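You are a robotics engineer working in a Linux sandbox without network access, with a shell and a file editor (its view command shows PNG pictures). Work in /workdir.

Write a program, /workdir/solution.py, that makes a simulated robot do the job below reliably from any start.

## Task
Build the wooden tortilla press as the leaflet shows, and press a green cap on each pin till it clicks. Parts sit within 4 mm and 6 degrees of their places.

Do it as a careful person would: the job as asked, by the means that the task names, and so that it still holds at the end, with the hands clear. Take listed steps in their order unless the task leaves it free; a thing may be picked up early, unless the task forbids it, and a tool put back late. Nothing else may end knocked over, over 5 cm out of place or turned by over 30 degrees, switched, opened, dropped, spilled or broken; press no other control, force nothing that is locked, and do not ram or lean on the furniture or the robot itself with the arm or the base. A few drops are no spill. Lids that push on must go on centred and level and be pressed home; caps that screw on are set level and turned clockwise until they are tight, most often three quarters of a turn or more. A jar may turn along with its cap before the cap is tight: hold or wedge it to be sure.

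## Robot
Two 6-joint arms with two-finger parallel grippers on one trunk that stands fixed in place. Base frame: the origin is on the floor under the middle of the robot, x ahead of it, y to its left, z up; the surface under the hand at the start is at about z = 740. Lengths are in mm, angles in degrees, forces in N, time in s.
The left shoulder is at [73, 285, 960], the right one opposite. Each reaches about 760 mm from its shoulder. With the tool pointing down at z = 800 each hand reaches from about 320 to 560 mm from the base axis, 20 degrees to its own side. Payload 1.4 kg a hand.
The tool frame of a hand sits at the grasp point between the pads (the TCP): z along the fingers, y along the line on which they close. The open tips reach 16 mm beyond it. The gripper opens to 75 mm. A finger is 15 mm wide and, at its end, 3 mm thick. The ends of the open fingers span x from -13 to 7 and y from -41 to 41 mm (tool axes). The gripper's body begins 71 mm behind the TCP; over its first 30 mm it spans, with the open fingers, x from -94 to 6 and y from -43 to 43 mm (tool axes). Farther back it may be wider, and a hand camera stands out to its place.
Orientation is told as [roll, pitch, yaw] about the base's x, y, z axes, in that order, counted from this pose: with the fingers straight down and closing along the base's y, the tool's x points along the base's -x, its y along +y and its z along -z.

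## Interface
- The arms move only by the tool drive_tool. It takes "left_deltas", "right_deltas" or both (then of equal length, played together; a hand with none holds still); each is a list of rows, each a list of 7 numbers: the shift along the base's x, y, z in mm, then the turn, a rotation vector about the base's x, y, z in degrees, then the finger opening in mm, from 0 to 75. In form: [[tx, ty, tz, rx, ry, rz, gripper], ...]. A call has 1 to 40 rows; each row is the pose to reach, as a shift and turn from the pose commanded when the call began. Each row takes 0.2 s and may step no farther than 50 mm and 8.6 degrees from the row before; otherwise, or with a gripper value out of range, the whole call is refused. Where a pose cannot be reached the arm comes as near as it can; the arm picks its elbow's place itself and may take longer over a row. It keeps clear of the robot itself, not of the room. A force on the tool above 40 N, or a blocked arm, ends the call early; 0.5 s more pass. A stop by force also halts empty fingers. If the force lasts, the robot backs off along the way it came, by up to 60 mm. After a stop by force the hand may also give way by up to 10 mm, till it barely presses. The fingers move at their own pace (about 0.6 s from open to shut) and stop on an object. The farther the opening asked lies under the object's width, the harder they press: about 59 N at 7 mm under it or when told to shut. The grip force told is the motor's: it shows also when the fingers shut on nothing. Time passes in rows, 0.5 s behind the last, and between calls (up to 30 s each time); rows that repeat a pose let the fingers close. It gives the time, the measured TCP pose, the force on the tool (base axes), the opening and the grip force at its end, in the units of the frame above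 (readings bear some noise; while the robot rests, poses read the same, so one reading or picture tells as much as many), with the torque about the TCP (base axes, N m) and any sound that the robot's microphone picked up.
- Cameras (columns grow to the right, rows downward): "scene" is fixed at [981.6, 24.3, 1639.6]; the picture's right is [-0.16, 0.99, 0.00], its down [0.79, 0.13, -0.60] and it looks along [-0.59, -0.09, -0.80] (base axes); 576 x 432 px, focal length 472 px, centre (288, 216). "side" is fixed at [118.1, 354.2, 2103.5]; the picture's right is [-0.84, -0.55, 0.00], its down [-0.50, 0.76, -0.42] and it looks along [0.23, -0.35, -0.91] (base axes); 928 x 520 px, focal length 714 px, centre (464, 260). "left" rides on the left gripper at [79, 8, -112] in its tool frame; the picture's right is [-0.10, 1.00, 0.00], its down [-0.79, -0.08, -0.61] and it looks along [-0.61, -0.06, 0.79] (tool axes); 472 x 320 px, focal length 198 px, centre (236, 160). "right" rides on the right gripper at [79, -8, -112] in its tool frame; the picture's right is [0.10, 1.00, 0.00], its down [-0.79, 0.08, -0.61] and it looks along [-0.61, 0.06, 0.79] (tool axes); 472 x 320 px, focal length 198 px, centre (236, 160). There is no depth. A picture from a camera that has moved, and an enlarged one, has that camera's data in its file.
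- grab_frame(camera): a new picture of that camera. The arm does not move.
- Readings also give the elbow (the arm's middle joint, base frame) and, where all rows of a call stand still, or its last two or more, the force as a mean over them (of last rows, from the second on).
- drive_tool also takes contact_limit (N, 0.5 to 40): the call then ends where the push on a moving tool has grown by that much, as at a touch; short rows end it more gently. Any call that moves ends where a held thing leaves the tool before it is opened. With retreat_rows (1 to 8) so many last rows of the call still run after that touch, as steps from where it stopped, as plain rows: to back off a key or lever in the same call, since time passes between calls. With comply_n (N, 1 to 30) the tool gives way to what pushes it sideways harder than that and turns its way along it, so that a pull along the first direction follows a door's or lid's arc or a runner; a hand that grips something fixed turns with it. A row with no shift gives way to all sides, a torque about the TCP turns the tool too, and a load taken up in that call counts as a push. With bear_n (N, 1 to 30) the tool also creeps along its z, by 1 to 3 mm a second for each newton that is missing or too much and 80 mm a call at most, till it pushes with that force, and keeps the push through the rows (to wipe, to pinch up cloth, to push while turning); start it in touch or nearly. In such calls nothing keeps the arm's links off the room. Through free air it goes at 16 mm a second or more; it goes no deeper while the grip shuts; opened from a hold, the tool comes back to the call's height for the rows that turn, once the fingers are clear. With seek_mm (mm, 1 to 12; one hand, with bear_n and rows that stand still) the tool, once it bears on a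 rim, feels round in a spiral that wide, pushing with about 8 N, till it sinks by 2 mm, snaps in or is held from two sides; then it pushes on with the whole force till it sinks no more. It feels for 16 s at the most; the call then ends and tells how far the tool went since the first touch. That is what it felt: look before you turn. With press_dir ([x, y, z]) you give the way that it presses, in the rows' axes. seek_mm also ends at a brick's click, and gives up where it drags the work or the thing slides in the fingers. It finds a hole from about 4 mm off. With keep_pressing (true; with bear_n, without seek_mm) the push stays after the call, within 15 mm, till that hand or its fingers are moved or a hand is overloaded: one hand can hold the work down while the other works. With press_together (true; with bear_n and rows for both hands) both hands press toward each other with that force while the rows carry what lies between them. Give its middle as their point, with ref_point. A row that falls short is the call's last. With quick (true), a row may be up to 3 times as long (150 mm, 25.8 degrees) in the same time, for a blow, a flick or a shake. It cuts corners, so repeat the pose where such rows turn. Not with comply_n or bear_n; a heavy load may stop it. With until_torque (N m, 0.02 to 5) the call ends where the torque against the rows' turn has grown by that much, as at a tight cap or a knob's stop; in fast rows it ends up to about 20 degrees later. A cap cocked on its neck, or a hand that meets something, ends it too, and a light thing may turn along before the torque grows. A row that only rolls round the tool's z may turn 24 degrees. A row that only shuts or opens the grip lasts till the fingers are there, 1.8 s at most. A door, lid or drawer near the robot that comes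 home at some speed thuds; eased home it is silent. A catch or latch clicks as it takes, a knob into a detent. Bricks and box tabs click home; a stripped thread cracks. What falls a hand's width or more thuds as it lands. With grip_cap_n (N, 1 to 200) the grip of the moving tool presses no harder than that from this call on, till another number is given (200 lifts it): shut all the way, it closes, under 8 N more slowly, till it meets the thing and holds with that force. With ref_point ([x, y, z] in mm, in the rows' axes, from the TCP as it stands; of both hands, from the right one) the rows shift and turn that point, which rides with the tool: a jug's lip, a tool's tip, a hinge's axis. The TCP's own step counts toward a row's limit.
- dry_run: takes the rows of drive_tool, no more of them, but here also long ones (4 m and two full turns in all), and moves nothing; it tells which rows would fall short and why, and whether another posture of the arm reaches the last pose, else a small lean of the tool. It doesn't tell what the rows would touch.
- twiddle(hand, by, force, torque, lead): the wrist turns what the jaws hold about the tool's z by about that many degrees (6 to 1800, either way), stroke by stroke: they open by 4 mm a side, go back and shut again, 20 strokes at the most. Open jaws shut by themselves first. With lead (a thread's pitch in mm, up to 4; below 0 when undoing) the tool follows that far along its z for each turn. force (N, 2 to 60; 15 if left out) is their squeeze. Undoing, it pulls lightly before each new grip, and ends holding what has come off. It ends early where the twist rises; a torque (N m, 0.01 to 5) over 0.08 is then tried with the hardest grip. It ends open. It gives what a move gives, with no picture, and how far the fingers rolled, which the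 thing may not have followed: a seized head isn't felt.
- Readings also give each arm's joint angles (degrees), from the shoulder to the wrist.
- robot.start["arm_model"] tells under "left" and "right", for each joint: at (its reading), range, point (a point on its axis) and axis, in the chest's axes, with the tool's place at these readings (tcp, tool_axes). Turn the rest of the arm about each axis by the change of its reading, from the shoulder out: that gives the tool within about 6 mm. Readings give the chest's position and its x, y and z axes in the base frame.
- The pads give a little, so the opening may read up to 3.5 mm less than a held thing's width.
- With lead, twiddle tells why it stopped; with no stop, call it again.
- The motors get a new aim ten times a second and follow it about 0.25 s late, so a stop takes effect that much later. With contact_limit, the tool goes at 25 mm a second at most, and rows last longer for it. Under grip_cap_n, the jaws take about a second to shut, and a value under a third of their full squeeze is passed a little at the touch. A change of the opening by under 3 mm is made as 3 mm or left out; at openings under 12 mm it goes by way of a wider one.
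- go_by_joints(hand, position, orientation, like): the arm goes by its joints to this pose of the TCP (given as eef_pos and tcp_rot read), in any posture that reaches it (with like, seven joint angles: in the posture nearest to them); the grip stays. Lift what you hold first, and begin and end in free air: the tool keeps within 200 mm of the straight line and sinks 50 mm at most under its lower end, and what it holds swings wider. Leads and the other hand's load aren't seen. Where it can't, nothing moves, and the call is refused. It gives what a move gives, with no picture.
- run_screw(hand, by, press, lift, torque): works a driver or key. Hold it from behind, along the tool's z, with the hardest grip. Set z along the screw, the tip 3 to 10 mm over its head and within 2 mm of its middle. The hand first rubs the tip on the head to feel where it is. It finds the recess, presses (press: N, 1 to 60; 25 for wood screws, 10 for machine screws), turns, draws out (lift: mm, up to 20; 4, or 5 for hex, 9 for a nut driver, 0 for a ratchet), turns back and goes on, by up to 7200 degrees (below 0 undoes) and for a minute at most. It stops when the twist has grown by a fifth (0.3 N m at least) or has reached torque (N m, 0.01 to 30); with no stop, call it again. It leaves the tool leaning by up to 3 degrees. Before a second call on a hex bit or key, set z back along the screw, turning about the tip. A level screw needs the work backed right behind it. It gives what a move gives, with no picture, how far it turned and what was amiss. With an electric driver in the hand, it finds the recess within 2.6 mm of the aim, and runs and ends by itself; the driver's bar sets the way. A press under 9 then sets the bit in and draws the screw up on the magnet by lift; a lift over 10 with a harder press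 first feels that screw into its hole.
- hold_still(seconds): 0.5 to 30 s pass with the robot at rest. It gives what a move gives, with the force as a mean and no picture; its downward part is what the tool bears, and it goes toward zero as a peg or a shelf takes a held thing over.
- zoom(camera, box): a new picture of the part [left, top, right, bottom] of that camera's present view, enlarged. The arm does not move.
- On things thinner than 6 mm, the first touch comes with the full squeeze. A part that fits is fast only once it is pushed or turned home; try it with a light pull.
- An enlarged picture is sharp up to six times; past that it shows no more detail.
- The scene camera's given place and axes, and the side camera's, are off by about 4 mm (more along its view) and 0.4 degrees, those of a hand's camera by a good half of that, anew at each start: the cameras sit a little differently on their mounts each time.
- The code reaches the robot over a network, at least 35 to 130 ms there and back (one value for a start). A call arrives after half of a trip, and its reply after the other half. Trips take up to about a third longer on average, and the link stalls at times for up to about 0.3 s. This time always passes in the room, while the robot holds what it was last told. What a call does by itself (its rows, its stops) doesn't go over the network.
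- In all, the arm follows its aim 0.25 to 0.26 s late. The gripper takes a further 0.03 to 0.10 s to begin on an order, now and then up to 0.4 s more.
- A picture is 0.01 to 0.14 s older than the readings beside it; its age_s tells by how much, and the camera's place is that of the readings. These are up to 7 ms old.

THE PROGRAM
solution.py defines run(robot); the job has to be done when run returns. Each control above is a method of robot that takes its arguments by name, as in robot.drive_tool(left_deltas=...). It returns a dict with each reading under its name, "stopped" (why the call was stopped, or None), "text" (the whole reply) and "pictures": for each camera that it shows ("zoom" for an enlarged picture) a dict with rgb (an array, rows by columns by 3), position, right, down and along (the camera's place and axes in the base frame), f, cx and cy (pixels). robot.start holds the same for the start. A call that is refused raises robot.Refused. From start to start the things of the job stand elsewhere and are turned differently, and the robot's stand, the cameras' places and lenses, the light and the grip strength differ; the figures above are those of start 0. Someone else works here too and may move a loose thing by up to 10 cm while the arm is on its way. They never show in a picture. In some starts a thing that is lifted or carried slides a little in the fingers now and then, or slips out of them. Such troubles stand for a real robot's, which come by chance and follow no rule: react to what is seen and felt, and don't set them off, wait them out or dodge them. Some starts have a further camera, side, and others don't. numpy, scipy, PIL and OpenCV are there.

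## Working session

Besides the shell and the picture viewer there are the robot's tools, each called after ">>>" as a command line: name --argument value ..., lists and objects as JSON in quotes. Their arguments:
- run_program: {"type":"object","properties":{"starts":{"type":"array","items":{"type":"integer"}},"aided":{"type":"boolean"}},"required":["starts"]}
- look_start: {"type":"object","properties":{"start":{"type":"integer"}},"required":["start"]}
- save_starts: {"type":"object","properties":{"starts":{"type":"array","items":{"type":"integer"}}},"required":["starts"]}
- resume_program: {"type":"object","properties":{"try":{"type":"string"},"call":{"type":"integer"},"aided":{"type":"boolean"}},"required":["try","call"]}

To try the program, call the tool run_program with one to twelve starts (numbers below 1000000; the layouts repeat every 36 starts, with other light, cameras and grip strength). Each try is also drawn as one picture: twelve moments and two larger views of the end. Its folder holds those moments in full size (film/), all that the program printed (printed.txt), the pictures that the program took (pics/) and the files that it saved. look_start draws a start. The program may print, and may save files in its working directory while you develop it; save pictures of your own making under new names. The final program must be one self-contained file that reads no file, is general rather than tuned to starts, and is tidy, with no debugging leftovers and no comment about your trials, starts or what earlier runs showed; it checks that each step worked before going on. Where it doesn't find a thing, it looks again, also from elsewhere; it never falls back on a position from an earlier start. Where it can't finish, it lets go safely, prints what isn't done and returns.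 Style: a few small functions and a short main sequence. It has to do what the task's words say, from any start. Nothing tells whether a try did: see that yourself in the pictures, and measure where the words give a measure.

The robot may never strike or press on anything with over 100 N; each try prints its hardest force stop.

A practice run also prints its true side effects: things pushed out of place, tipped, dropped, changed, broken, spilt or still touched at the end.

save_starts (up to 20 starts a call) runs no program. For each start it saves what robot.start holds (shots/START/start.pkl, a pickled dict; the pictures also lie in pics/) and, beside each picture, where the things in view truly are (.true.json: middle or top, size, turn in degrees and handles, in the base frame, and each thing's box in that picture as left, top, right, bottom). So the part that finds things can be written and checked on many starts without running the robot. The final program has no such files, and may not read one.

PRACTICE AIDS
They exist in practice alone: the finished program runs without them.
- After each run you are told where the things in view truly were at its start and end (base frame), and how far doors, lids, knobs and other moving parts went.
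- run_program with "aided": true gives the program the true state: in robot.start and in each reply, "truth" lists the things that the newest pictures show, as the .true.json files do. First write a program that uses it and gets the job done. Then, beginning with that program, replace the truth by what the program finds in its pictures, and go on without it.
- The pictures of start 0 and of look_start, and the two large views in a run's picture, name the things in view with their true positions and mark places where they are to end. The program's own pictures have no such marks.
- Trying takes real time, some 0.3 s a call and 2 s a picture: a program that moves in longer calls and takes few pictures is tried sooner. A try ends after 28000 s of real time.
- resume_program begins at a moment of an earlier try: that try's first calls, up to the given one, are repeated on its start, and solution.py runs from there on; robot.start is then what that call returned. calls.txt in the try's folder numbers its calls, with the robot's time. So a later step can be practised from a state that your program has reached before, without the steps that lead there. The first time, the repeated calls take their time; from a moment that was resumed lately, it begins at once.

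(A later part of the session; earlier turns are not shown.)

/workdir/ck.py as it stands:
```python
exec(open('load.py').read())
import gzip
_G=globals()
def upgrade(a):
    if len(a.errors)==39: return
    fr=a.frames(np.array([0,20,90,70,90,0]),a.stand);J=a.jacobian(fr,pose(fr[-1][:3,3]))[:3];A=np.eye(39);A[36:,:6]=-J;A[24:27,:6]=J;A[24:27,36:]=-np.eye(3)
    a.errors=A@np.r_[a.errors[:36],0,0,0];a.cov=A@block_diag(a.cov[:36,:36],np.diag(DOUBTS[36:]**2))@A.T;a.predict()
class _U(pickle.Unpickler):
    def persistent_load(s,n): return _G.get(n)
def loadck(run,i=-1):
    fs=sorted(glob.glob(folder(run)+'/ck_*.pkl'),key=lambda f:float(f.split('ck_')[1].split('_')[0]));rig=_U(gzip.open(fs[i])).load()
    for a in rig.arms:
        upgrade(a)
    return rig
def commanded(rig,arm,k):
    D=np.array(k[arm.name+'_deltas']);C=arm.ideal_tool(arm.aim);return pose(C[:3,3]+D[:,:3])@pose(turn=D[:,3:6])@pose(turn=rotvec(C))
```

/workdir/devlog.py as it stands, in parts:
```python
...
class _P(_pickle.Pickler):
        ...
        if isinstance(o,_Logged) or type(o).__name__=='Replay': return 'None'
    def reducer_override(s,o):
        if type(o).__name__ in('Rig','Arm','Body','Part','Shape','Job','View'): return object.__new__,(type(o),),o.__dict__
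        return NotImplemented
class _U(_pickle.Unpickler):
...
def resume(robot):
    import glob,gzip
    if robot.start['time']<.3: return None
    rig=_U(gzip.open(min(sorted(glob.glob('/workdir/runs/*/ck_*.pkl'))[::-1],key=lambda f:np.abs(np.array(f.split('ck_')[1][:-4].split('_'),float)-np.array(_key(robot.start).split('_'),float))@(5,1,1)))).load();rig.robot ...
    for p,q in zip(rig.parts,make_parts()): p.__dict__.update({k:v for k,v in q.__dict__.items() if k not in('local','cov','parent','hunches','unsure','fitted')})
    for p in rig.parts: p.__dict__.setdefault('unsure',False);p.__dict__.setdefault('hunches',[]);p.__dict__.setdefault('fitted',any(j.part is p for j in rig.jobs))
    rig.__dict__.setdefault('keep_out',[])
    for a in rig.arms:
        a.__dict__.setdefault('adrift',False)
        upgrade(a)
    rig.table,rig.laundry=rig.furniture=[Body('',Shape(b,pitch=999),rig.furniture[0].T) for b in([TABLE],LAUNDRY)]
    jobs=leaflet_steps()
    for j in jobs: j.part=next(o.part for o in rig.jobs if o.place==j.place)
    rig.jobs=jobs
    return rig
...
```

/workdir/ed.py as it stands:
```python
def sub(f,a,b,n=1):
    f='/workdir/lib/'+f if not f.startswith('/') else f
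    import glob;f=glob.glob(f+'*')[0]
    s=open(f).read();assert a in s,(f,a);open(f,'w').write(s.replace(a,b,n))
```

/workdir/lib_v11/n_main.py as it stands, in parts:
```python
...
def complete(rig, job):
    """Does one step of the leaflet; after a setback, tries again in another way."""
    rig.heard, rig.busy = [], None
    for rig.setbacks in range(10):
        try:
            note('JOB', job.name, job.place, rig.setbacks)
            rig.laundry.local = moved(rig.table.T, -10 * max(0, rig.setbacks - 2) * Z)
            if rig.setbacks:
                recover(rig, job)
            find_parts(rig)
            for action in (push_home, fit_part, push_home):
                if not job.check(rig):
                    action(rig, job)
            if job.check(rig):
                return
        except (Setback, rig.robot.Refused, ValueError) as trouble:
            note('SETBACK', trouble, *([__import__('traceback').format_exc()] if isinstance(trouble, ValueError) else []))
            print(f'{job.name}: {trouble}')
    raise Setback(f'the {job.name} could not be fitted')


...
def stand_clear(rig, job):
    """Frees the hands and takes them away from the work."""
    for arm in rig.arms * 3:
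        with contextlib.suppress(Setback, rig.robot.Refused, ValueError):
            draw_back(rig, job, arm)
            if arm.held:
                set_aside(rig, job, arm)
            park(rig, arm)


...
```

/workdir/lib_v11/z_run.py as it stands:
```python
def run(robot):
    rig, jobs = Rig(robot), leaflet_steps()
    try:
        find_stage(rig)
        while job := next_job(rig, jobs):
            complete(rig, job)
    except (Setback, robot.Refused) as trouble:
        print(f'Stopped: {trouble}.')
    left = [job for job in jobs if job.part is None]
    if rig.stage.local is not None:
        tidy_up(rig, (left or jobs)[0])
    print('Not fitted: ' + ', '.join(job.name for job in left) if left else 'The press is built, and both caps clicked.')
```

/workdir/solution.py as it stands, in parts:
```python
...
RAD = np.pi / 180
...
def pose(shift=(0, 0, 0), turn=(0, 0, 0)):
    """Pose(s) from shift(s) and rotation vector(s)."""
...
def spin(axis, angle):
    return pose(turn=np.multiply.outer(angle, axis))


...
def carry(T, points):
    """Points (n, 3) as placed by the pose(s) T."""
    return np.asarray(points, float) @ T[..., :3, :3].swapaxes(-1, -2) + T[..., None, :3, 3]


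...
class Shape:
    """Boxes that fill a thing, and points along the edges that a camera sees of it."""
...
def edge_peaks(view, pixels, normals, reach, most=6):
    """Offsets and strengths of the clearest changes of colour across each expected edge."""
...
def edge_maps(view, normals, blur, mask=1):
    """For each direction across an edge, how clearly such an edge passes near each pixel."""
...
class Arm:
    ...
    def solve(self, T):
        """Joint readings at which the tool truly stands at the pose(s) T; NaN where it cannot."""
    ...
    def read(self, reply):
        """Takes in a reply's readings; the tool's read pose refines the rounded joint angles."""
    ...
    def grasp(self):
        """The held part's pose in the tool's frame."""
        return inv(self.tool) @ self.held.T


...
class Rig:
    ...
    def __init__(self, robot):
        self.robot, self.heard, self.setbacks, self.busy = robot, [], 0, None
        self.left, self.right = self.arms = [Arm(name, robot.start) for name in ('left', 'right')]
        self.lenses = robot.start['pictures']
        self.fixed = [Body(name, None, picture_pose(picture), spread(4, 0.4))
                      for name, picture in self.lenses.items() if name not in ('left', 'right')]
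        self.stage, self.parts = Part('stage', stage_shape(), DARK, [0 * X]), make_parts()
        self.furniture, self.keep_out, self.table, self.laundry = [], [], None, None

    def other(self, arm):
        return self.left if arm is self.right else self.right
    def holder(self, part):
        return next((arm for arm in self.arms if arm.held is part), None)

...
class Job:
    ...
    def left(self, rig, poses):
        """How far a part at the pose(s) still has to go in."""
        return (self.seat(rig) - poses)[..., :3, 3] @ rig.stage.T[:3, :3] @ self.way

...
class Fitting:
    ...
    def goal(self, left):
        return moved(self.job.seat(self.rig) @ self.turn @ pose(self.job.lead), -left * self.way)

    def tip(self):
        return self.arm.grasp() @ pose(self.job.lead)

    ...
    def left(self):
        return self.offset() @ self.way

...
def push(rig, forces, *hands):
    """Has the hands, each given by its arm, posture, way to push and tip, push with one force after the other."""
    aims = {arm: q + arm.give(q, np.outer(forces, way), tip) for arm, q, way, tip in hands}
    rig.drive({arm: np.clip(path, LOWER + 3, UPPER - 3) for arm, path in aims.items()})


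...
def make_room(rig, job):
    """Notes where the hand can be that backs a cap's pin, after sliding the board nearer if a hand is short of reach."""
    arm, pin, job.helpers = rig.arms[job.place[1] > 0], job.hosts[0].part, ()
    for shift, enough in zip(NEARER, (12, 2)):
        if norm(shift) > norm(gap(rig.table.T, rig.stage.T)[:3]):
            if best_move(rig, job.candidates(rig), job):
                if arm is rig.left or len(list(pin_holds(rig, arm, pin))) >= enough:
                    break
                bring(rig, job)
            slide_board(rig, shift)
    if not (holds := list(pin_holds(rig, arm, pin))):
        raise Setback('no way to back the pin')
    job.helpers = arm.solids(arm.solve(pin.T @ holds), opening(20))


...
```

View /workdir/runs/056_start198/film.png

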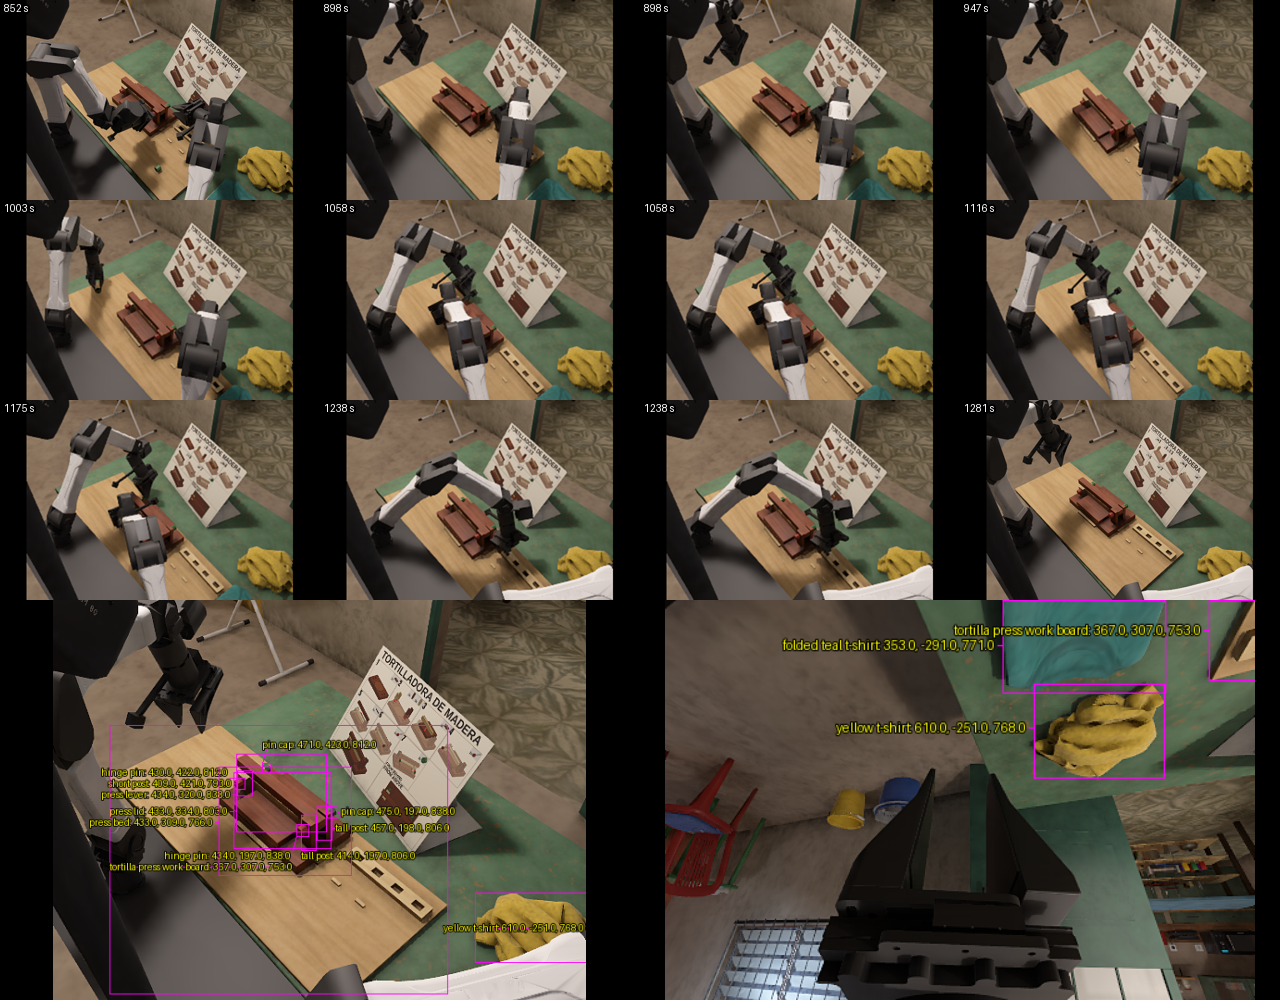

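```bash
cd /workdir && cp -r lib lib_v12 && ./final.sh; awk 'length>128 {print FILENAME": "FNR": "length": "$0}' solution.py; sed -n 1,58p lib/b_shapes.py; cat lib/c_vision.py
```

```text
1975 solution.py
3
solution.py: 308: 132:     offsets, strengths = edge_peaks(view, pixels, normals, int(np.clip(2.5 * np.median(np.hypot(noise, doubt * width)) + 1, 3, 40)))
solution.py: 375: 129:     span = 2.5 * np.sqrt(np.diag(view.camera.cov)[3:] + np.diag(view.camera.cov)[:3].max() / (np.median(local[:, 2]) * RAD) ** 2)
solution.py: 381: 132:     scores = np.array(edge_maps(view, spin(Z, np.arange(8) * 22.5)[:, :2, 0], 2))[direction, pixels[..., 1], pixels[..., 0]].mean(1)
solution.py: 785: 129: TRUNK = Shape([((-95, -440, 798), (157, 440, 855))] + [((20, y - 40, 855), (100, y + 40, 1000)) for y in (-300, 300)], pitch=999)
solution.py: 1410: 131:         grips, widths, extras = np.r_[grips, [inv(holder.grasp()) @ pose(-2.5 * Z)]], np.r_[widths, holder.width], np.r_[extras, 0]
solution.py: 1851: 130:         push(rig, forces, (arm, arm.solve(fitting.goal(fitting.left()) @ inv(fitting.tip())), fitting.way, fitting.tip()), backer)
# ---------------------------------------------------------------- shapes

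class Shape:
    """Boxes that fill a thing, and points along the edges that a camera sees of it."""

    def __init__(self, boxes, edges=(), step=1.5, pitch=14):
        self.boxes = np.array(boxes, float)
        rows = [np.zeros((0, 12))]
        for number, (a, b, outward, radius, opening) in enumerate(edges):
            count = max(1, round(norm(b - a) / step))
            points = a + np.outer((np.arange(count) + .5) / count, b - a)
            rows.append(np.c_[points, np.tile(np.r_[unit(b - a), outward, radius, opening, number], (count, 1))])
        rows = np.vstack(rows)
        self.points, self.along, self.outward = rows[:, :3], rows[:, 3:6], rows[:, 6:9]
        self.radius, self.opening, self.edge = rows[:, 9], rows[:, 10], rows[:, 11].astype(int)
        self.flat = ~self.outward.any(1) & (self.radius == 0)
        self.hole = self.points[self.flat].sum(0, keepdims=True) / max(1, self.flat.sum())
        self.core = self.boxes[0].mean(0) + np.ptp(self.boxes[0], axis=0) * grid(*[(-0.25, 0.25)] * 3)
        self.skin = np.unique(np.vstack([box_skin(*box, pitch) for box in self.boxes]), axis=0)
        self.middle, self.half = (self.skin.max(0) + self.skin.min(0)) / 2, np.ptp(self.skin, axis=0) / 2


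def box_skin(low, high, pitch):
    points = grid(*(np.linspace(a, b, int(np.ceil((b - a) / pitch)) + 1) for a, b in zip(low, high)))
    return points[((points == low) | (points == high)).any(1)]


def prism(outline, axis, low, high, radius=0.0, ends=(0, 1)):
    """Rounded edges of a convex outline (counter-clockwise about the axis) drawn out from low to high."""
    up = np.eye(3)[axis]
    corners = np.roll(np.c_[np.zeros(len(outline)), outline], axis, 1)
    normals = unit(np.cross(np.roll(corners, -1, 0) - corners, up))
    lines = [(c + low * up, c + high * up, m, n) for c, m, n in zip(corners, normals, np.roll(normals, 1, 0))]
    for end in ends:
        rim = corners + (low, high)[end] * up
        lines += [(a, b, n, (2 * end - 1) * up) for a, b, n in zip(rim, np.roll(rim, -1, 0), normals)]
    edges = []
    for a, b, m, n in lines:
        inset, trim = radius * (m + n) / (1 + m @ n), radius * unit(b - a)
        edges.append((a - inset + trim, b - inset - trim, unit(m + n), radius, norm(m - n) / 2))
    return edges


def rectangle(low, high):
    return np.array([low[:2], (high[0], low[1]), high[:2], (low[0], high[1])], float)


def block(low, high, radius=0.0, ends=(0, 1)):
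    return prism(rectangle(low, high), 2, low[2], high[2], radius, ends)


def polygon(radius, sides):
    angles = (np.arange(sides) + .5) * 2 * np.pi / sides
    return radius * np.c_[np.cos(angles), np.sin(angles)]


def mark(outline, axis, centre):
    """A flat outline on a face: the rim of a hole, or a print."""
# ---------------------------------------------------------------- measuring in pictures

class Body:
    """A thing or a camera with its pose and that pose's covariance; a held thing rides on a hand's camera."""

    def __init__(self, name, shape=None, local=None, cov=None):
        self.name, self.shape, self.local, self.cov, self.parent = name, shape, local, cov, None

    @property
    def T(self):
        return self.local if self.parent is None else self.parent.T @ self.local

    def attach(self, parent):
        T = self.T
        self.parent, self.local = parent, T if parent is None else inv(parent.T) @ T


class View:
    """A picture, with the camera that took it and the solids that hid things from it then."""

    def __init__(self, picture, camera, blockers=()):
        self.camera, self.blockers, self.rgb = camera, list(blockers), picture['rgb']
        self.f, self.centre = picture['f'], np.array([picture['cx'], picture['cy']])
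        self.told_place, self.size = np.array(picture['position']), np.array(self.rgb.shape[1::-1])
        self.image = cv2.GaussianBlur(self.rgb.astype(np.float32), (0, 0), 0.7)

    def project(self, points):
        x, y, z = (inv(self.camera.T)[:3, :3] @ points.T).astype(np.float32) + np.float32(inv(self.camera.T)[:3, 3:])
        depth = np.maximum(z, 1)
        return np.array([self.f * x / depth + self.centre[0], self.f * y / depth + self.centre[1]]).T, depth

    def holds(self, pixels, depth, border=5):
        (u, v), (width, height) = pixels.T, self.size - border
        return (u > border) & (v > border) & (u < width) & (v < height) & (depth > 20)


def first_hit(eye, points, bodies, shrink=0.0):
    """For each ray from the eye, at which share of the way to its point it first meets one of the bodies."""
    share, ways = np.full(len(points), np.inf), unit(points - eye)
    for body in bodies:
        T = inv(body.T)
        start = T[:3, :3] @ eye + T[:3, 3]
        towards = (body.shape.middle - start) @ T[:3, :3]
        rays = np.flatnonzero((ways @ towards) ** 2 > towards @ towards - body.shape.half @ body.shape.half)
        if len(rays):
            slowness = 1 / (T[:3, :3] @ (points[rays] - eye).T + 1e-9)
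            boxes = body.shape.boxes + np.array([[shrink], [-shrink]]) - start
            a, b = (boxes[:, k].T[..., None] * slowness[:, None] for k in (0, 1))
            near, far = functools.reduce(np.maximum, np.minimum(a, b)), functools.reduce(np.minimum, np.maximum(a, b))
            share[rays] = np.minimum(share[rays], np.where((near < far) & (near > 0), near, np.inf).min(0))
    return share


def outline(view, body, chosen=slice(None)):
    """Where the body's rounded edges show: world points, pixels, depths, normals in the picture, blur in mm."""
    shape, T, camera = body.shape, body.T, view.camera.T
    points = carry(T, shape.points[chosen])
    along, outward = shape.along[chosen] @ T[:3, :3].T, shape.outward[chosen] @ T[:3, :3].T
    across = np.cross(along, unit(points - camera[:3, 3]))
    slant = norm(across, axis=1)
    across = unit(across)
    facing = np.sum(outward * np.cross(along, across), 1)
    crease = facing > shape.opening[chosen] + 1e-6
    side = np.where(np.sum(across * outward, 1, keepdims=True) < 0, -across, across)
    points = points + np.where(crease[:, None], outward, side) * shape.radius[chosen, None]
    shows = (facing >= -shape.opening[chosen]) & (slant > 0.2)
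    return points, *view.project(points), unit(across @ camera[:3, :2]), crease * shape.radius[chosen] / 2, shows


def visible_edges(view, body, solids, spacing=5):
    """Numbers of the body's edge points that the view shows, a few pixels apart."""
    points, pixels, depth, _, _, shows = outline(view, body)
    chosen = np.flatnonzero(shows & view.holds(pixels, depth))
    cell = (pixels[chosen] // spacing).astype(int) @ (1, 1000) + body.shape.edge[chosen] * 1000000
    chosen = chosen[np.unique(cell, return_index=True)[1]]
    return chosen[first_hit(view.camera.T[:3, 3], points[chosen], solids + view.blockers, 0.7) > 1]


def edge_peaks(view, pixels, normals, reach, most=6):
    """Offsets and strengths of the clearest changes of colour across each expected edge."""
    offsets = np.arange(-reach - 1, reach + 1.1, 0.5)
    line = pixels[:, None] + offsets[:, None] * normals[:, None] - 0.5
    beside = (normals[:, ::-1] * (-1.5, 1.5))[:, None]
    colours = sum(cv2.remap(view.image, np.float32(line + k * beside), None, cv2.INTER_LINEAR,
                            borderMode=cv2.BORDER_REPLICATE) for k in (-1, 0, 1)) / 3
    change = (colours[:, 2:] - colours[:, :-2]) / (cv2.blur(colours, (13, 1))[:, 1:-1] + 12)
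    grey = change.mean(-1)
    strength = np.sqrt(grey ** 2 + 3 * ((change - grey[..., None]) ** 2).sum(-1))
    before, here, after = strength[:, :-2], strength[:, 1:-1], strength[:, 2:]
    peak = np.where((here > before) & (here >= after) & (here > 0.025), here, 0)
    where = offsets[2:-2] + np.clip((before - after) / np.minimum(before - 2 * here + after, -1e-9), -2, 2) / 4
    best = np.argsort(-peak, 1)[:, :most]
    peak = np.take_along_axis(peak, best, 1)
    return np.take_along_axis(where, best, 1), peak / (peak + 0.12)


def measure(view, body, solids, free, prior, doubt):
    """The body's edge points in a view: how they move with the free poses, and where edges lie near them."""
    chosen = visible_edges(view, body, solids)
    if not len(chosen):
        return None
    points, pixels, depth, normals, blur, _ = outline(view, body, chosen)
    pull = np.c_[normals, -np.sum((pixels - view.centre) * normals, 1) / view.f] * (view.f / depth)[:, None]
    pull = pull @ view.camera.T[:3, :3].T
    slopes = np.zeros((len(chosen), len(free), 6))
    for mover, sign in ((body, 1), (body.parent, 1), (view.camera, -1)):
        if mover in free:
            R, origin = mover.T[:3, :3], mover.T[:3, 3]
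            slopes[:, free.index(mover)] += sign * np.c_[pull @ R, np.cross(points - origin, pull) @ R * RAD]
    slopes = slopes.reshape(len(chosen), -1)
    noise = np.hypot(0.6, (0.15 + blur) * view.f / depth)
    width = np.sqrt(np.sum(slopes @ prior * slopes, 1))
    offsets, strengths = edge_peaks(view, pixels, normals, int(np.clip(2.5 * np.median(np.hypot(noise, doubt * width)) + 1, 3, 40)))
    edge = body.shape.edge[chosen]
    weight = 1 / (1 + np.bincount(edge)[edge] / 6)
    return slopes, offsets, strengths, noise, width, weight


def fit(views, bodies, free, solids=None, doubts=(1, 0.3, 0.05)):
    """Adjusts the free poses till the bodies' edges lie on those in the views.

    Returns, for each view and body, how well each edge point agrees with the picture.
    """
    prior, starts = block_diag(*[b.cov for b in free]), [b.local for b in free]
    state = np.zeros(len(prior))
    for doubt in doubts:
        found = {(v, b): m for v in views for b in bodies
                 if (m := measure(v, b, solids or bodies, free, prior, doubt))}
        if not found:
            return {}
        slopes, offsets, strengths, noise, width, weight = map(np.concatenate, zip(*found.values()))
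        step = np.zeros(len(prior))
        for share in np.linspace(doubt, doubt * 0.3, 8):
            sigma = np.hypot(noise, share * width)
            votes = strengths * np.exp(-0.5 * ((offsets - (slopes @ step)[:, None]) / sigma[:, None]) ** 2)
            votes /= votes.sum(1, keepdims=True) + 0.08
            agreed = votes.sum(1)
            trust = weight / np.hypot(noise, share * width / 3) ** 2
            information = (slopes.T * (agreed * trust)) @ slopes + inv(prior)
            step = np.linalg.solve(information, slopes.T @ (trust * (votes * offsets).sum(1)) - inv(prior) @ state)
        state += step
        for body, start, change in zip(free, starts, state.reshape(-1, 6)):
            body.local = nudge(start, change)
    for k, body in enumerate(free):
        body.cov = inv(information)[6 * k:6 * k + 6, 6 * k:6 * k + 6]
    pieces = np.split(agreed, np.cumsum([len(m[0]) for m in found.values()])[:-1])
    return dict(zip(found, pieces))


def agreement(found, body):
    """The share of the body's expected edges that the pictures bear out, and their number."""
    agreed = np.concatenate([[]] + [piece for key, piece in found.items() if key[1] is body])
    return agreed.sum() / (len(agreed) + 1e-3), len(agreed)


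# ---------------------------------------------------------------- searching in pictures

def edge_maps(view, normals, blur, mask=1):
    """For each direction across an edge, how clearly such an edge passes near each pixel."""
    logs = np.log(view.image + 12)
    grey = logs.mean(-1, keepdims=True)
    logs = np.dstack([grey, (logs - grey) * 1.7])
    dx, dy = cv2.Sobel(logs, -1, 1, 0) / 4, cv2.Sobel(logs, -1, 0, 1) / 4
    xx, xy, yy = (np.einsum('ijk,ijk->ij', a, b) * mask for a, b in ((dx, dx), (dx, dy), (dy, dy)))
    maps = []
    for u, v in normals:
        lead = np.maximum((xx - yy) * (u * u - v * v) + 4 * xy * u * v, 0) / (u * u + v * v + 1e-6) / np.sqrt(xx + yy + 1e-6)
        clear = cv2.dilate(np.float32(lead / (lead + 0.1)), np.ones((2 * int(blur - 0.3) + 1,) * 2))
        maps.append(cv2.GaussianBlur(clear, (0, 0), 0.7 * blur))
    return maps


def swivel(view, bodies):
    """Turns the view's camera, within its doubt, to where the bodies' edges agree best with the picture."""
    found = [outline(view, body, visible_edges(view, body, bodies, 12)) for body in bodies]
    points, normals = (np.vstack([f[k] for f in found]) for k in (0, 3))
    if len(points) < 20:
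        return
    local = carry(inv(view.camera.T), points)
    span = 2.5 * np.sqrt(np.diag(view.camera.cov)[3:] + np.diag(view.camera.cov)[:3].max() / (np.median(local[:, 2]) * RAD) ** 2)
    pitch = 2.5 / view.f / RAD
    turns = grid(*(np.arange(-np.ceil(s / p), np.ceil(s / p) + 1) * p for s, p in zip(span, (pitch, pitch, 2.5 * pitch))))
    seen = np.float32(local) @ np.float32(pose(turn=turns)[:, :3, :3])
    pixels = np.clip(view.f * seen[..., :2] / seen[..., 2:] + view.centre, 0, view.size - 1).astype(int)
    direction = np.round(np.arctan2(normals[:, 1], normals[:, 0]) * 8 / np.pi).astype(int) % 8
    scores = np.array(edge_maps(view, spin(Z, np.arange(8) * 22.5)[:, :2, 0], 2))[direction, pixels[..., 1], pixels[..., 0]].mean(1)
    view.camera.local = view.camera.local @ pose(turn=turns[scores.argmax()])
```

```bash
cd /workdir && python3 - <<'E'
from ed import sub
sub('c_', """    offsets, strengths = edge_peaks(view, pixels, normals, int(np.clip(2.5 * np.median(np.hypot(noise, doubt * width)) + 1, 3, 40)))
""", """    reach = int(np.clip(2.5 * np.median(np.hypot(noise, doubt * width)) + 1, 3, 40))
    offsets, strengths = edge_peaks(view, pixels, normals, reach)
""")
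sub('c_', """    local = carry(inv(view.camera.T), points)
    span = 2.5 * np.sqrt(np.diag(view.camera.cov)[3:] + np.diag(view.camera.cov)[:3].max() / (np.median(local[:, 2]) * RAD) ** 2)
""", """    local, variances = carry(inv(view.camera.T), points), np.diag(view.camera.cov)
    span = 2.5 * np.sqrt(variances[3:] + variances[:3].max() / (np.median(local[:, 2]) * RAD) ** 2)
""")
sub('c_', """    scores = np.array(edge_maps(view, spin(Z, np.arange(8) * 22.5)[:, :2, 0], 2))[direction, pixels[..., 1], pixels[..., 0]].mean(1)
""", """    maps = np.array(edge_maps(view, spin(Z, np.arange(8) * 22.5)[:, :2, 0], 2))
    scores = maps[direction, pixels[..., 1], pixels[..., 0]].mean(1)
""")
sub('f_', """TRUNK = Shape([((-95, -440, 798), (157, 440, 855))] + [((20, y - 40, 855), (100, y + 40, 1000)) for y in (-300, 300)], pitch=999)
""", """SHOULDERS = [((20, y - 40, 855), (100, y + 40, 1000)) for y in (-300, 300)]
TRUNK = Shape([((-95, -440, 798), (157, 440, 855)), *SHOULDERS], pitch=999)
""")
sub('j_', """        grips, widths, extras = np.r_[grips, [inv(holder.grasp()) @ pose(-2.5 * Z)]], np.r_[widths, holder.width], np.r_[extras, 0]
""", """        grips = np.r_[grips, [inv(holder.grasp()) @ pose(-2.5 * Z)]]
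        widths, extras = np.r_[widths, holder.width], np.r_[extras, 0]
""")
sub('m_', """        push(rig, forces, (arm, arm.solve(fitting.goal(fitting.left()) @ inv(fitting.tip())), fitting.way, fitting.tip()), backer)
""", """        posture = arm.solve(fitting.goal(fitting.left()) @ inv(fitting.tip()))
        push(rig, forces, (arm, posture, fitting.way, fitting.tip()), backer)
""")
sub('m_', '''    """Notes where the hand can be that backs a cap's pin, after sliding the board nearer if a hand is short of reach."""
''', '''    """Works out where the hand can be that backs a cap's pin.

    If a hand is short of reach, the board is slid nearer; the cap is picked up first, lest it end too near the trunk.
    """
''')
sub('e_', """        self.furniture, self.keep_out, self.table, self.laundry = [], [], None, None
""", """        self.furniture, self.keep_out, self.table, self.laundry = [], [], None, None
        self.troubles = Setback, robot.Refused, ValueError
""")
import re
s=open('lib/n_main.py').read()
s=s.replace("except (Setback, rig.robot.Refused, ValueError) as trouble","except rig.troubles as trouble").replace("suppress(Setback, rig.robot.Refused, ValueError)","suppress(*rig.troubles)")
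open('lib/n_main.py','w').write(s)
sub('z_', "except (Setback, robot.Refused) as trouble", "except rig.troubles as trouble")
s=open('devlog.py').read()
s=s.replace("    def reducer_override(s,o):\n","    def reducer_override(s,o):\n        if type(o).__name__=='Rig': return object.__new__,(type(o),),{k:v for k,v in o.__dict__.items() if k!='troubles'}\n")
s=s.replace("    rig.__dict__.setdefault('keep_out',[])\n","    rig.__dict__.setdefault('keep_out',[]);rig.troubles=Setback,robot.Refused,ValueError\n")
open('devlog.py','w').write(s)
E
grep -n "troubles" lib/*.py ck.py; ./final.sh; cp solution.py final_v2.py; grep -n "note\|print(" solution.py
```

```text
lib/e_rig.py:14:        self.troubles = Setback, robot.Refused, ValueError
lib/n_main.py:73:        except rig.troubles as trouble:
lib/n_main.py:89:        with contextlib.suppress(*rig.troubles):
lib/n_main.py:100:        with contextlib.suppress(*rig.troubles):
lib/z_run.py:7:    except rig.troubles as trouble:
1984 solution.py
0
1943:            print(f'{job.name}: {trouble}')
1980:        print(f'Stopped: {trouble}.')
1984:    print('Not fitted: ' + ', '.join(job.name for job in left) if left else 'The press is built, and both caps clicked.')
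```

>>> run_program --starts '[206,207,208,209,210,211,212,213,214,215]' --aided false

```text
start 206: the program ran to its end; ended at 1000 s after 666 calls; force stops 0; side effects: none; picture: runs/057_start206/film.png
truly, at the start (base frame, mm): short post middle [248.0, -302.0, 789.0], turned -27.0 degrees; short post middle [262.0, -383.0, 789.0], turned -8.0 degrees; tall post middle [623.0, -433.0, 756.0], turned 2.0 degrees; tall post middle [367.0, -407.0, 802.0], turned -134.0 degrees; press lid middle [492.0, 267.0, 775.0], turned -167.0 degrees; press lever middle [247.0, 68.0, 764.0], turned 82.0 degrees; hinge pin middle [385.0, -255.0, 762.0], turned -90.0 degrees; hinge pin middle [385.0, -325.0, 762.0], turned -90.0 degrees; pin cap middle [286.0, -255.0, 762.0], turned -90.0 degrees; pin cap middle [286.0, -325.0, 762.0], turned -90.0 degrees; tortilla press work board middle [377.0, -45.0, 753.0], turned -90.0 degrees; press bed middle [442.0, -45.0, 766.0], turned -90.0 degrees; folded teal t-shirt middle [363.0, -618.0, 771.0], turned -89.0 degrees; folded white t-shirt middle [361.0, -615.0, 750.0], turned -91.0 degrees; yellow t-shirt middle [610.0, -601.0, 768.0], its own corners (two of the hem, then the upper outer ends) [[547.0, -583.0, 742.0], [575.0, -670.0, 742.0], [606.0, -697.0, 741.0], [566.0, -519.0, 741.0]], the middle of its top edge [709.0, -622.0, 742.0], 20% lying open; leaflet middle [705.0, -142.0, 873.0], turned -79.0 degrees
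truly, at the end (base frame, mm): short post middle [411.0, 81.0, 793.0], turned -86.0 degrees; short post middle [454.0, 84.0, 793.0], turned 94.0 degrees; tall post middle [426.0, -143.0, 806.0], turned -86.0 degrees; tall post middle [469.0, -140.0, 806.0], turned -86.0 degrees; press lid middle [439.0, -6.0, 803.0], turned -86.0 degrees; press lever middle [440.0, -19.0, 838.0], turned -86.0 degrees; hinge pin middle [432.0, 83.0, 812.0], turned -86.0 degrees; hinge pin middle [446.0, -142.0, 838.0], turned -86.0 degrees; pin cap middle [487.0, -139.0, 838.0], turned -86.0 degrees; pin cap middle [302.0, -319.0, 762.0], turned -86.0 degrees; folded teal t-shirt middle [354.0, -635.0, 771.0], turned -95.0 degrees; folded white t-shirt middle [353.0, -636.0, 750.0], turned -98.0 degrees
cap: no way to take the cap
cap: no way to take the cap
cap: no way to take the cap
cap: no way to take the cap
cap: no way to take the cap
cap: no way to take the cap
cap: no way to take the cap
cap: no way to take the cap
cap: no way to take the cap
cap: no way to take the cap
Stopped: the cap could not be fitted.
Not fitted: cap

start 207: the program ran to its end; ended at 1116 s after 862 calls; force stops 0; side effects: none; picture: runs/057_start207/film.png
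truly, at the start (base frame, mm): short post middle [335.0, -284.0, 789.0], turned -97.0 degrees; short post middle [555.0, -344.0, 789.0], turned -129.0 degrees; tall post middle [495.0, -167.0, 802.0], turned -152.0 degrees; tall post middle [459.0, -365.0, 802.0], turned 10.0 degrees; press lid middle [527.0, 290.0, 775.0], turned -90.0 degrees; press lever middle [362.0, 188.0, 764.0], turned -105.0 degrees; hinge pin middle [485.0, -205.0, 762.0], turned -90.0 degrees; hinge pin middle [485.0, -275.0, 762.0], turned -90.0 degrees; pin cap middle [386.0, -205.0, 762.0], turned -90.0 degrees; pin cap middle [386.0, -275.0, 762.0], turned -90.0 degrees; tortilla press work board middle [477.0, 5.0, 753.0], turned -90.0 degrees; press bed middle [542.0, 5.0, 766.0], turned -90.0 degrees; folded teal t-shirt middle [463.0, -568.0, 771.0], turned -89.0 degrees; folded white t-shirt middle [461.0, -565.0, 750.0], turned -91.0 degrees
truly, at the end (base frame, mm): short post middle [519.0, 117.0, 793.0], turned -89.0 degrees; short post middle [563.0, 117.0, 794.0], turned -89.0 degrees; tall post middle [523.0, -108.0, 806.0], turned -89.0 degrees; tall post middle [567.0, -107.0, 806.0], turned 91.0 degrees; press lid middle [543.0, 29.0, 803.0], turned -90.0 degrees; press lever middle [544.0, 15.0, 838.0], turned -89.0 degrees; hinge pin middle [540.0, 117.0, 812.0], turned -89.0 degrees; hinge pin middle [544.0, -108.0, 838.0], turned -89.0 degrees; pin cap middle [582.0, 118.0, 812.0], turned -90.0 degrees; pin cap middle [585.0, -107.0, 838.0], turned -89.0 degrees; folded teal t-shirt middle [463.0, -568.0, 771.0], turned -89.0 degrees; folded white t-shirt middle [461.0, -565.0, 750.0], turned -91.0 degrees
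The press is built, and both caps clicked.

start 208: the program ran to its end; ended at 27 s after 18 calls; force stops 0; side effects: none; picture: runs/057_start208/film.png
truly, at the start (base frame, mm): short post middle [658.0, -27.0, 789.0], turned -133.0 degrees; short post middle [433.0, 103.0, 789.0], turned -131.0 degrees; tall post middle [743.0, 192.0, 790.0], turned -160.0 degrees; tall post middle [514.0, 134.0, 802.0], turned 56.0 degrees; press lid middle [243.0, 561.0, 775.0], turned 31.0 degrees; press lever middle [290.0, 257.0, 764.0], turned -45.0 degrees; hinge pin middle [559.0, 127.0, 762.0], turned -45.0 degrees; hinge pin middle [608.0, 78.0, 762.0], turned -45.0 degrees; pin cap middle [489.0, 58.0, 762.0], turned -45.0 degrees; pin cap middle [538.0, 8.0, 762.0], turned -45.0 degrees; tortilla press work board middle [404.0, 270.0, 753.0], turned -45.0 degrees; press bed middle [450.0, 316.0, 766.0], turned -45.0 degrees
truly, at the end (base frame, mm): short post middle [658.0, -27.0, 789.0], turned -133.0 degrees; short post middle [433.0, 103.0, 789.0], turned -131.0 degrees; tall post middle [743.0, 192.0, 790.0], turned -160.0 degrees; tall post middle [514.0, 134.0, 802.0], turned 56.0 degrees; press lid middle [243.0, 561.0, 775.0], turned 31.0 degrees; press lever middle [290.0, 257.0, 764.0], turned -45.0 degrees; hinge pin middle [559.0, 127.0, 762.0], turned -45.0 degrees; hinge pin middle [608.0, 78.0, 762.0], turned -45.0 degrees; pin cap middle [489.0, 58.0, 762.0], turned -45.0 degrees; pin cap middle [538.0, 8.0, 762.0], turned -45.0 degrees
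Stopped: the press bed is not to be seen.
Not fitted: tall post, short post, tall post, short post, lid, pin, lever, pin, cap, cap

start 209: the program ran to its end; ended at 873 s after 628 calls; force stops 0; side effects: none; picture: runs/057_start209/film.png
truly, at the start (base frame, mm): short post middle [373.0, -313.0, 789.0], turned -158.0 degrees; short post middle [506.0, -381.0, 789.0], turned -59.0 degrees; tall post middle [542.0, -346.0, 802.0], turned 96.0 degrees; tall post middle [344.0, -227.0, 802.0], turned 157.0 degrees; press lid middle [529.0, 312.0, 775.0], turned 17.0 degrees; press lever middle [363.0, 38.0, 764.0], turned -90.0 degrees; hinge pin middle [485.0, -205.0, 762.0], turned -90.0 degrees; hinge pin middle [485.0, -275.0, 762.0], turned -90.0 degrees; pin cap middle [386.0, -205.0, 762.0], turned -90.0 degrees; pin cap middle [386.0, -275.0, 762.0], turned -90.0 degrees; tortilla press work board middle [477.0, 5.0, 753.0], turned -90.0 degrees; press bed middle [542.0, 5.0, 766.0], turned -90.0 degrees; folded teal t-shirt middle [463.0, -568.0, 771.0], turned -89.0 degrees; folded white t-shirt middle [461.0, -565.0, 750.0], turned -91.0 degrees
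truly, at the end (base frame, mm): short post middle [564.0, 117.0, 793.0], turned -90.0 degrees; short post middle [521.0, 117.0, 793.0], turned -90.0 degrees; tall post middle [564.0, -107.0, 806.0], turned 90.0 degrees; tall post middle [521.0, -107.0, 806.0], turned 90.0 degrees; press lid middle [543.0, 28.0, 803.0], turned -90.0 degrees; press lever middle [543.0, 17.0, 838.0], turned -90.0 degrees; hinge pin middle [542.0, 117.0, 812.0], turned -90.0 degrees; hinge pin middle [541.0, -107.0, 838.0], turned -90.0 degrees; pin cap middle [583.0, 118.0, 812.0], turned -90.0 degrees; pin cap middle [583.0, -107.0, 838.0], turned -90.0 degrees; folded teal t-shirt middle [463.0, -568.0, 771.0], turned -89.0 degrees; folded white t-shirt middle [461.0, -565.0, 750.0], turned -91.0 degrees
The press is built, and both caps clicked.

start 210: the program ran to its end; ended at 827 s after 585 calls; force stops 0; side effects: none; picture: runs/057_start210/film.png
truly, at the start (base frame, mm): short post middle [583.0, -200.0, 756.0], turned -169.0 degrees; short post middle [220.0, -252.0, 789.0], turned -178.0 degrees; tall post middle [477.0, -117.0, 802.0], turned -118.0 degrees; tall post middle [470.0, -314.0, 790.0], turned -88.0 degrees; press lid middle [437.0, 415.0, 775.0], turned -66.0 degrees; press lever middle [234.0, 81.0, 764.0], turned 89.0 degrees; hinge pin middle [335.0, -105.0, 762.0], turned -90.0 degrees; hinge pin middle [335.0, -175.0, 762.0], turned -90.0 degrees; pin cap middle [236.0, -105.0, 762.0], turned -90.0 degrees; pin cap middle [236.0, -175.0, 762.0], turned -90.0 degrees; press bed middle [392.0, 105.0, 766.0], turned -90.0 degrees; tortilla press work board middle [327.0, 105.0, 753.0], turned -90.0 degrees; folded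 teal t-shirt middle [313.0, -468.0, 771.0], turned -89.0 degrees; folded white t-shirt middle [311.0, -465.0, 750.0], turned -91.0 degrees; leaflet middle [696.0, 190.0, 873.0], turned -96.0 degrees
truly, at the end (base frame, mm): short post middle [371.0, 217.0, 793.0], turned 90.0 degrees; short post middle [414.0, 217.0, 793.0], turned -90.0 degrees; tall post middle [371.0, -7.0, 806.0], turned -90.0 degrees; tall post middle [415.0, -7.0, 806.0], turned -90.0 degrees; press lid middle [393.0, 129.0, 803.0], turned -90.0 degrees; press lever middle [393.0, 116.0, 838.0], turned -90.0 degrees; hinge pin middle [392.0, 218.0, 812.0], turned -90.0 degrees; hinge pin middle [391.0, -8.0, 838.0], turned -91.0 degrees; pin cap middle [433.0, 217.0, 812.0], turned -90.0 degrees; pin cap middle [433.0, -9.0, 838.0], turned -91.0 degrees; folded teal t-shirt middle [313.0, -468.0, 771.0], turned -89.0 degrees; folded white t-shirt middle [311.0, -465.0, 750.0], turned -91.0 degrees; yellow t-shirt middle [560.0, -451.0, 768.0], its own corners (two of the hem, then the upper outer ends) [[497.0, -433.0, 742.0], [525.0, -520.0, 742.0], [556.0, -547.0, 741.0], [516.0, -369.0, 741.0]], the middle of its top edge [659.0, -472.0, 742.0], 20% lying open; press bed middle [392.0, 105.0, 766.0], turned -90.0 degrees; tortilla press work board middle [327.0, 105.0, 753.0], turned -90.0 degrees
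lever: the lever is not where it should be
The press is built, and both caps clicked.

start 211: the program ran to its end; ended at 965 s after 665 calls; force stops 0; side effects: none; picture: runs/057_start211/film.png
truly, at the start (base frame, mm): short post middle [494.0, -212.0, 789.0], turned -172.0 degrees; short post middle [672.0, -364.0, 747.0], turned 110.0 degrees; tall post middle [662.0, -304.0, 747.0], turned -80.0 degrees; tall post middle [336.0, -201.0, 802.0], turned 162.0 degrees; press lid middle [554.0, 234.0, 775.0], turned -148.0 degrees; press lever middle [337.0, 179.0, 764.0], turned 100.0 degrees; hinge pin middle [435.0, -255.0, 762.0], turned -90.0 degrees; hinge pin middle [435.0, -325.0, 762.0], turned -90.0 degrees; pin cap middle [336.0, -255.0, 762.0], turned -90.0 degrees; pin cap middle [336.0, -325.0, 762.0], turned -90.0 degrees; tortilla press work board middle [427.0, -45.0, 753.0], turned -90.0 degrees; press bed middle [492.0, -45.0, 766.0], turned -90.0 degrees; folded teal t-shirt middle [413.0, -618.0, 771.0], turned -89.0 degrees; folded white t-shirt middle [411.0, -615.0, 750.0], turned -91.0 degrees
truly, at the end (base frame, mm): short post middle [514.0, 67.0, 794.0], turned -90.0 degrees; short post middle [471.0, 67.0, 793.0], turned 90.0 degrees; tall post middle [471.0, -158.0, 806.0], turned -90.0 degrees; tall post middle [515.0, -157.0, 806.0], turned 90.0 degrees; press lid middle [492.0, -22.0, 803.0], turned -90.0 degrees; press lever middle [494.0, -34.0, 838.0], turned -90.0 degrees; hinge pin middle [491.0, -158.0, 838.0], turned -90.0 degrees; hinge pin middle [492.0, 67.0, 812.0], turned -89.0 degrees; pin cap middle [533.0, -158.0, 838.0], turned -89.0 degrees; pin cap middle [533.0,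 68.0, 812.0], turned -89.0 degrees; folded teal t-shirt middle [413.0, -618.0, 771.0], turned -89.0 degrees; folded white t-shirt middle [411.0, -615.0, 750.0], turned -91.0 degrees
lid: stopped in row 10 (right hand): the arm was blocked; the commanded pose is now the measured one
lever: the lever is not where it should be
The press is built, and both caps clicked.

start 212: the program ran to its end; ended at 814 s after 592 calls; force stops 0; side effects: none; picture: runs/057_start212/film.png
truly, at the start (base frame, mm): short post middle [273.0, -290.0, 789.0], turned -70.0 degrees; short post middle [608.0, -221.0, 777.0], turned 89.0 degrees; tall post middle [603.0, 55.0, 790.0], turned 79.0 degrees; tall post middle [441.0, -346.0, 802.0], turned 0.0 degrees; press lid middle [429.0, 303.0, 775.0], turned 162.0 degrees; press lever middle [313.0, 18.0, 764.0], turned 76.0 degrees; hinge pin middle [435.0, -205.0, 762.0], turned -90.0 degrees; hinge pin middle [435.0, -275.0, 762.0], turned -90.0 degrees; pin cap middle [336.0, -205.0, 762.0], turned -90.0 degrees; pin cap middle [336.0, -275.0, 762.0], turned -90.0 degrees; folded teal t-shirt middle [413.0, -568.0, 771.0], turned -89.0 degrees; folded white t-shirt middle [411.0, -565.0, 750.0], turned -91.0 degrees; tortilla press work board middle [427.0, 5.0, 753.0], turned -90.0 degrees; press bed middle [492.0, 5.0, 766.0], turned -90.0 degrees
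truly, at the end (base frame, mm): short post middle [515.0, 117.0, 794.0], turned -90.0 degrees; short post middle [471.0, 117.0, 793.0], turned 90.0 degrees; tall post middle [471.0, -107.0, 806.0], turned 90.0 degrees; tall post middle [515.0, -107.0, 806.0], turned 90.0 degrees; press lid middle [493.0, 29.0, 803.0], turned -90.0 degrees; press lever middle [494.0, 16.0, 838.0], turned -90.0 degrees; hinge pin middle [491.0, 117.0, 812.0], turned -88.0 degrees; hinge pin middle [491.0, -108.0, 838.0], turned -90.0 degrees; pin cap middle [533.0, 118.0, 813.0], turned -89.0 degrees; pin cap middle [533.0, -108.0, 838.0], turned -90.0 degrees; folded teal t-shirt middle [413.0, -568.0, 771.0], turned -89.0 degrees; folded white t-shirt middle [411.0, -565.0, 750.0], turned -91.0 degrees
The press is built, and both caps clicked.

start 213: the program ran to its end; ended at 1413 s after 1111 calls; force stops 0; side effects: none; picture: runs/057_start213/film.png
truly, at the start (base frame, mm): short post middle [572.0, -212.0, 777.0], turned -157.0 degrees; short post middle [367.0, 170.0, 789.0], turned -161.0 degrees; tall post middle [327.0, 144.0, 802.0], turned -95.0 degrees; tall post middle [719.0, -183.0, 747.0], turned -123.0 degrees; press lid middle [544.0, 515.0, 775.0], turned -114.0 degrees; press lever middle [420.0, 186.0, 764.0], turned -88.0 degrees; hinge pin middle [485.0, -5.0, 762.0], turned -90.0 degrees; hinge pin middle [485.0, -75.0, 762.0], turned -90.0 degrees; pin cap middle [386.0, -5.0, 762.0], turned -90.0 degrees; pin cap middle [386.0, -75.0, 762.0], turned -90.0 degrees; folded teal t-shirt middle [463.0, -368.0, 771.0], turned -89.0 degrees; folded white t-shirt middle [461.0, -365.0, 750.0], turned -91.0 degrees; tortilla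 press work board middle [477.0, 205.0, 753.0], turned -90.0 degrees; press bed middle [542.0, 205.0, 766.0], turned -90.0 degrees
truly, at the end (base frame, mm): short post middle [526.0, 311.0, 793.0], turned -87.0 degrees; short post middle [570.0, 313.0, 793.0], turned -87.0 degrees; tall post middle [581.0, 89.0, 806.0], turned -87.0 degrees; tall post middle [538.0, 87.0, 806.0], turned -87.0 degrees; press lid middle [551.0, 224.0, 803.0], turned -87.0 degrees; press lever middle [553.0, 210.0, 838.0], turned -87.0 degrees; hinge pin middle [547.0, 312.0, 812.0], turned -87.0 degrees; hinge pin middle [558.0, 87.0, 838.0], turned -87.0 degrees; pin cap middle [600.0, 89.0, 838.0], turned -84.0 degrees; pin cap middle [589.0, 314.0, 812.0], turned -87.0 degrees; folded teal t-shirt middle [461.0, -373.0, 771.0], turned -91.0 degrees; folded white t-shirt middle [459.0, -372.0, 750.0], turned -94.0 degrees; tortilla press work board middle [489.0, 196.0, 753.0], turned -87.0 degrees; press bed middle [554.0, 200.0, 766.0], turned -87.0 degrees
tall post: the tall post does not go in
short post: the fingers missed the short post
lever: the lever does not go in
cap: no way to take the board
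cap: no way to take the board
cap: no way to take the board
cap: no way to take the board
cap: no way to take the board
The press is built, and both caps clicked.

start 214: the program ran to its end; ended at 880 s after 604 calls; force stops 0; side effects: none; picture: runs/057_start214/film.png
truly, at the start (base frame, mm): short post middle [321.0, -309.0, 789.0], turned -125.0 degrees; short post middle [505.0, -359.0, 777.0], turned -62.0 degrees; tall post middle [384.0, -331.0, 802.0], turned 30.0 degrees; tall post middle [611.0, -310.0, 753.0], turned -6.0 degrees; press lid middle [546.0, 367.0, 775.0], turned -42.0 degrees; press lever middle [335.0, 279.0, 764.0], turned -77.0 degrees; hinge pin middle [435.0, -155.0, 762.0], turned -90.0 degrees; hinge pin middle [435.0, -225.0, 762.0], turned -90.0 degrees; pin cap middle [336.0, -155.0, 762.0], turned -90.0 degrees; pin cap middle [336.0, -225.0, 762.0], turned -90.0 degrees; tortilla press work board middle [427.0, 55.0, 753.0], turned -90.0 degrees; press bed middle [492.0, 55.0, 766.0], turned -90.0 degrees; folded teal t-shirt middle [413.0, -518.0, 771.0], turned -89.0 degrees; folded white t-shirt middle [411.0, -515.0, 750.0], turned -91.0 degrees
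truly, at the end (base frame, mm): short post middle [471.0, 167.0, 793.0], turned -90.0 degrees; short post middle [514.0, 167.0, 793.0], turned 90.0 degrees; tall post middle [514.0, -57.0, 806.0], turned 90.0 degrees; tall post middle [471.0, -57.0, 806.0], turned -90.0 degrees; press lid middle [492.0, 79.0, 803.0], turned -90.0 degrees; press lever middle [493.0, 66.0, 838.0], turned -90.0 degrees; hinge pin middle [492.0, 168.0, 812.0], turned -90.0 degrees; hinge pin middle [491.0, -57.0, 838.0], turned -91.0 degrees; pin cap middle [533.0, 167.0, 812.0], turned -90.0 degrees; pin cap middle [533.0, -57.0, 838.0], turned -91.0 degrees; folded teal t-shirt middle [413.0, -518.0, 771.0], turned -89.0 degrees; folded white t-shirt middle [411.0, -515.0, 750.0], turned -91.0 degrees
tall post: the fingers missed the tall post
The press is built, and both caps clicked.

start 215: the program ran to its end; ended at 1053 s after 745 calls; force stops 0; side effects: none; picture: runs/057_start215/film.png
truly, at the start (base frame, mm): short post middle [562.0, -345.0, 777.0], turned 39.0 degrees; short post middle [225.0, -303.0, 789.0], turned -77.0 degrees; tall post middle [597.0, -32.0, 747.0], turned -119.0 degrees; tall post middle [446.0, -340.0, 802.0], turned -23.0 degrees; press lid middle [448.0, 287.0, 775.0], turned 26.0 degrees; press lever middle [287.0, 76.0, 764.0], turned -90.0 degrees; hinge pin middle [385.0, -205.0, 762.0], turned -90.0 degrees; hinge pin middle [385.0, -275.0, 762.0], turned -90.0 degrees; pin cap middle [286.0, -205.0, 762.0], turned -90.0 degrees; pin cap middle [286.0, -275.0, 762.0], turned -90.0 degrees; tortilla press work board middle [377.0, 5.0, 753.0], turned -90.0 degrees; press bed middle [442.0, 5.0, 766.0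], turned -90.0 degrees; folded teal t-shirt middle [363.0, -568.0, 771.0], turned -89.0 degrees; folded white t-shirt middle [361.0, -565.0, 750.0], turned -91.0 degrees
truly, at the end (base frame, mm): short post middle [465.0, 117.0, 794.0], turned 89.0 degrees; short post middle [421.0, 117.0, 794.0], turned -90.0 degrees; tall post middle [421.0, -107.0, 806.0], turned -90.0 degrees; tall post middle [464.0, -107.0, 806.0], turned 90.0 degrees; press lid middle [443.0, 28.0, 803.0], turned -91.0 degrees; press lever middle [444.0, 16.0, 838.0], turned -90.0 degrees; hinge pin middle [441.0, -108.0, 838.0], turned -90.0 degrees; hinge pin middle [442.0, 117.0, 812.0], turned -90.0 degrees; pin cap middle [483.0, 117.0, 812.0], turned -90.0 degrees; pin cap middle [483.0, -108.0, 838.0], turned -90.0 degrees; folded teal t-shirt middle [363.0, -568.0, 771.0], turned -89.0 degrees; folded white t-shirt middle [361.0, -565.0, 750.0], turned -91.0 degrees; yellow t-shirt middle [610.0, -551.0, 768.0], its own corners (two of the hem, then the upper outer ends) [[547.0, -533.0, 742.0], [575.0, -620.0, 742.0], [606.0, -647.0, 741.0], [566.0, -469.0, 741.0]], the middle of its top edge [709.0, -572.0, 742.0], 20% lying open
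The press is built, and both caps clicked.
```

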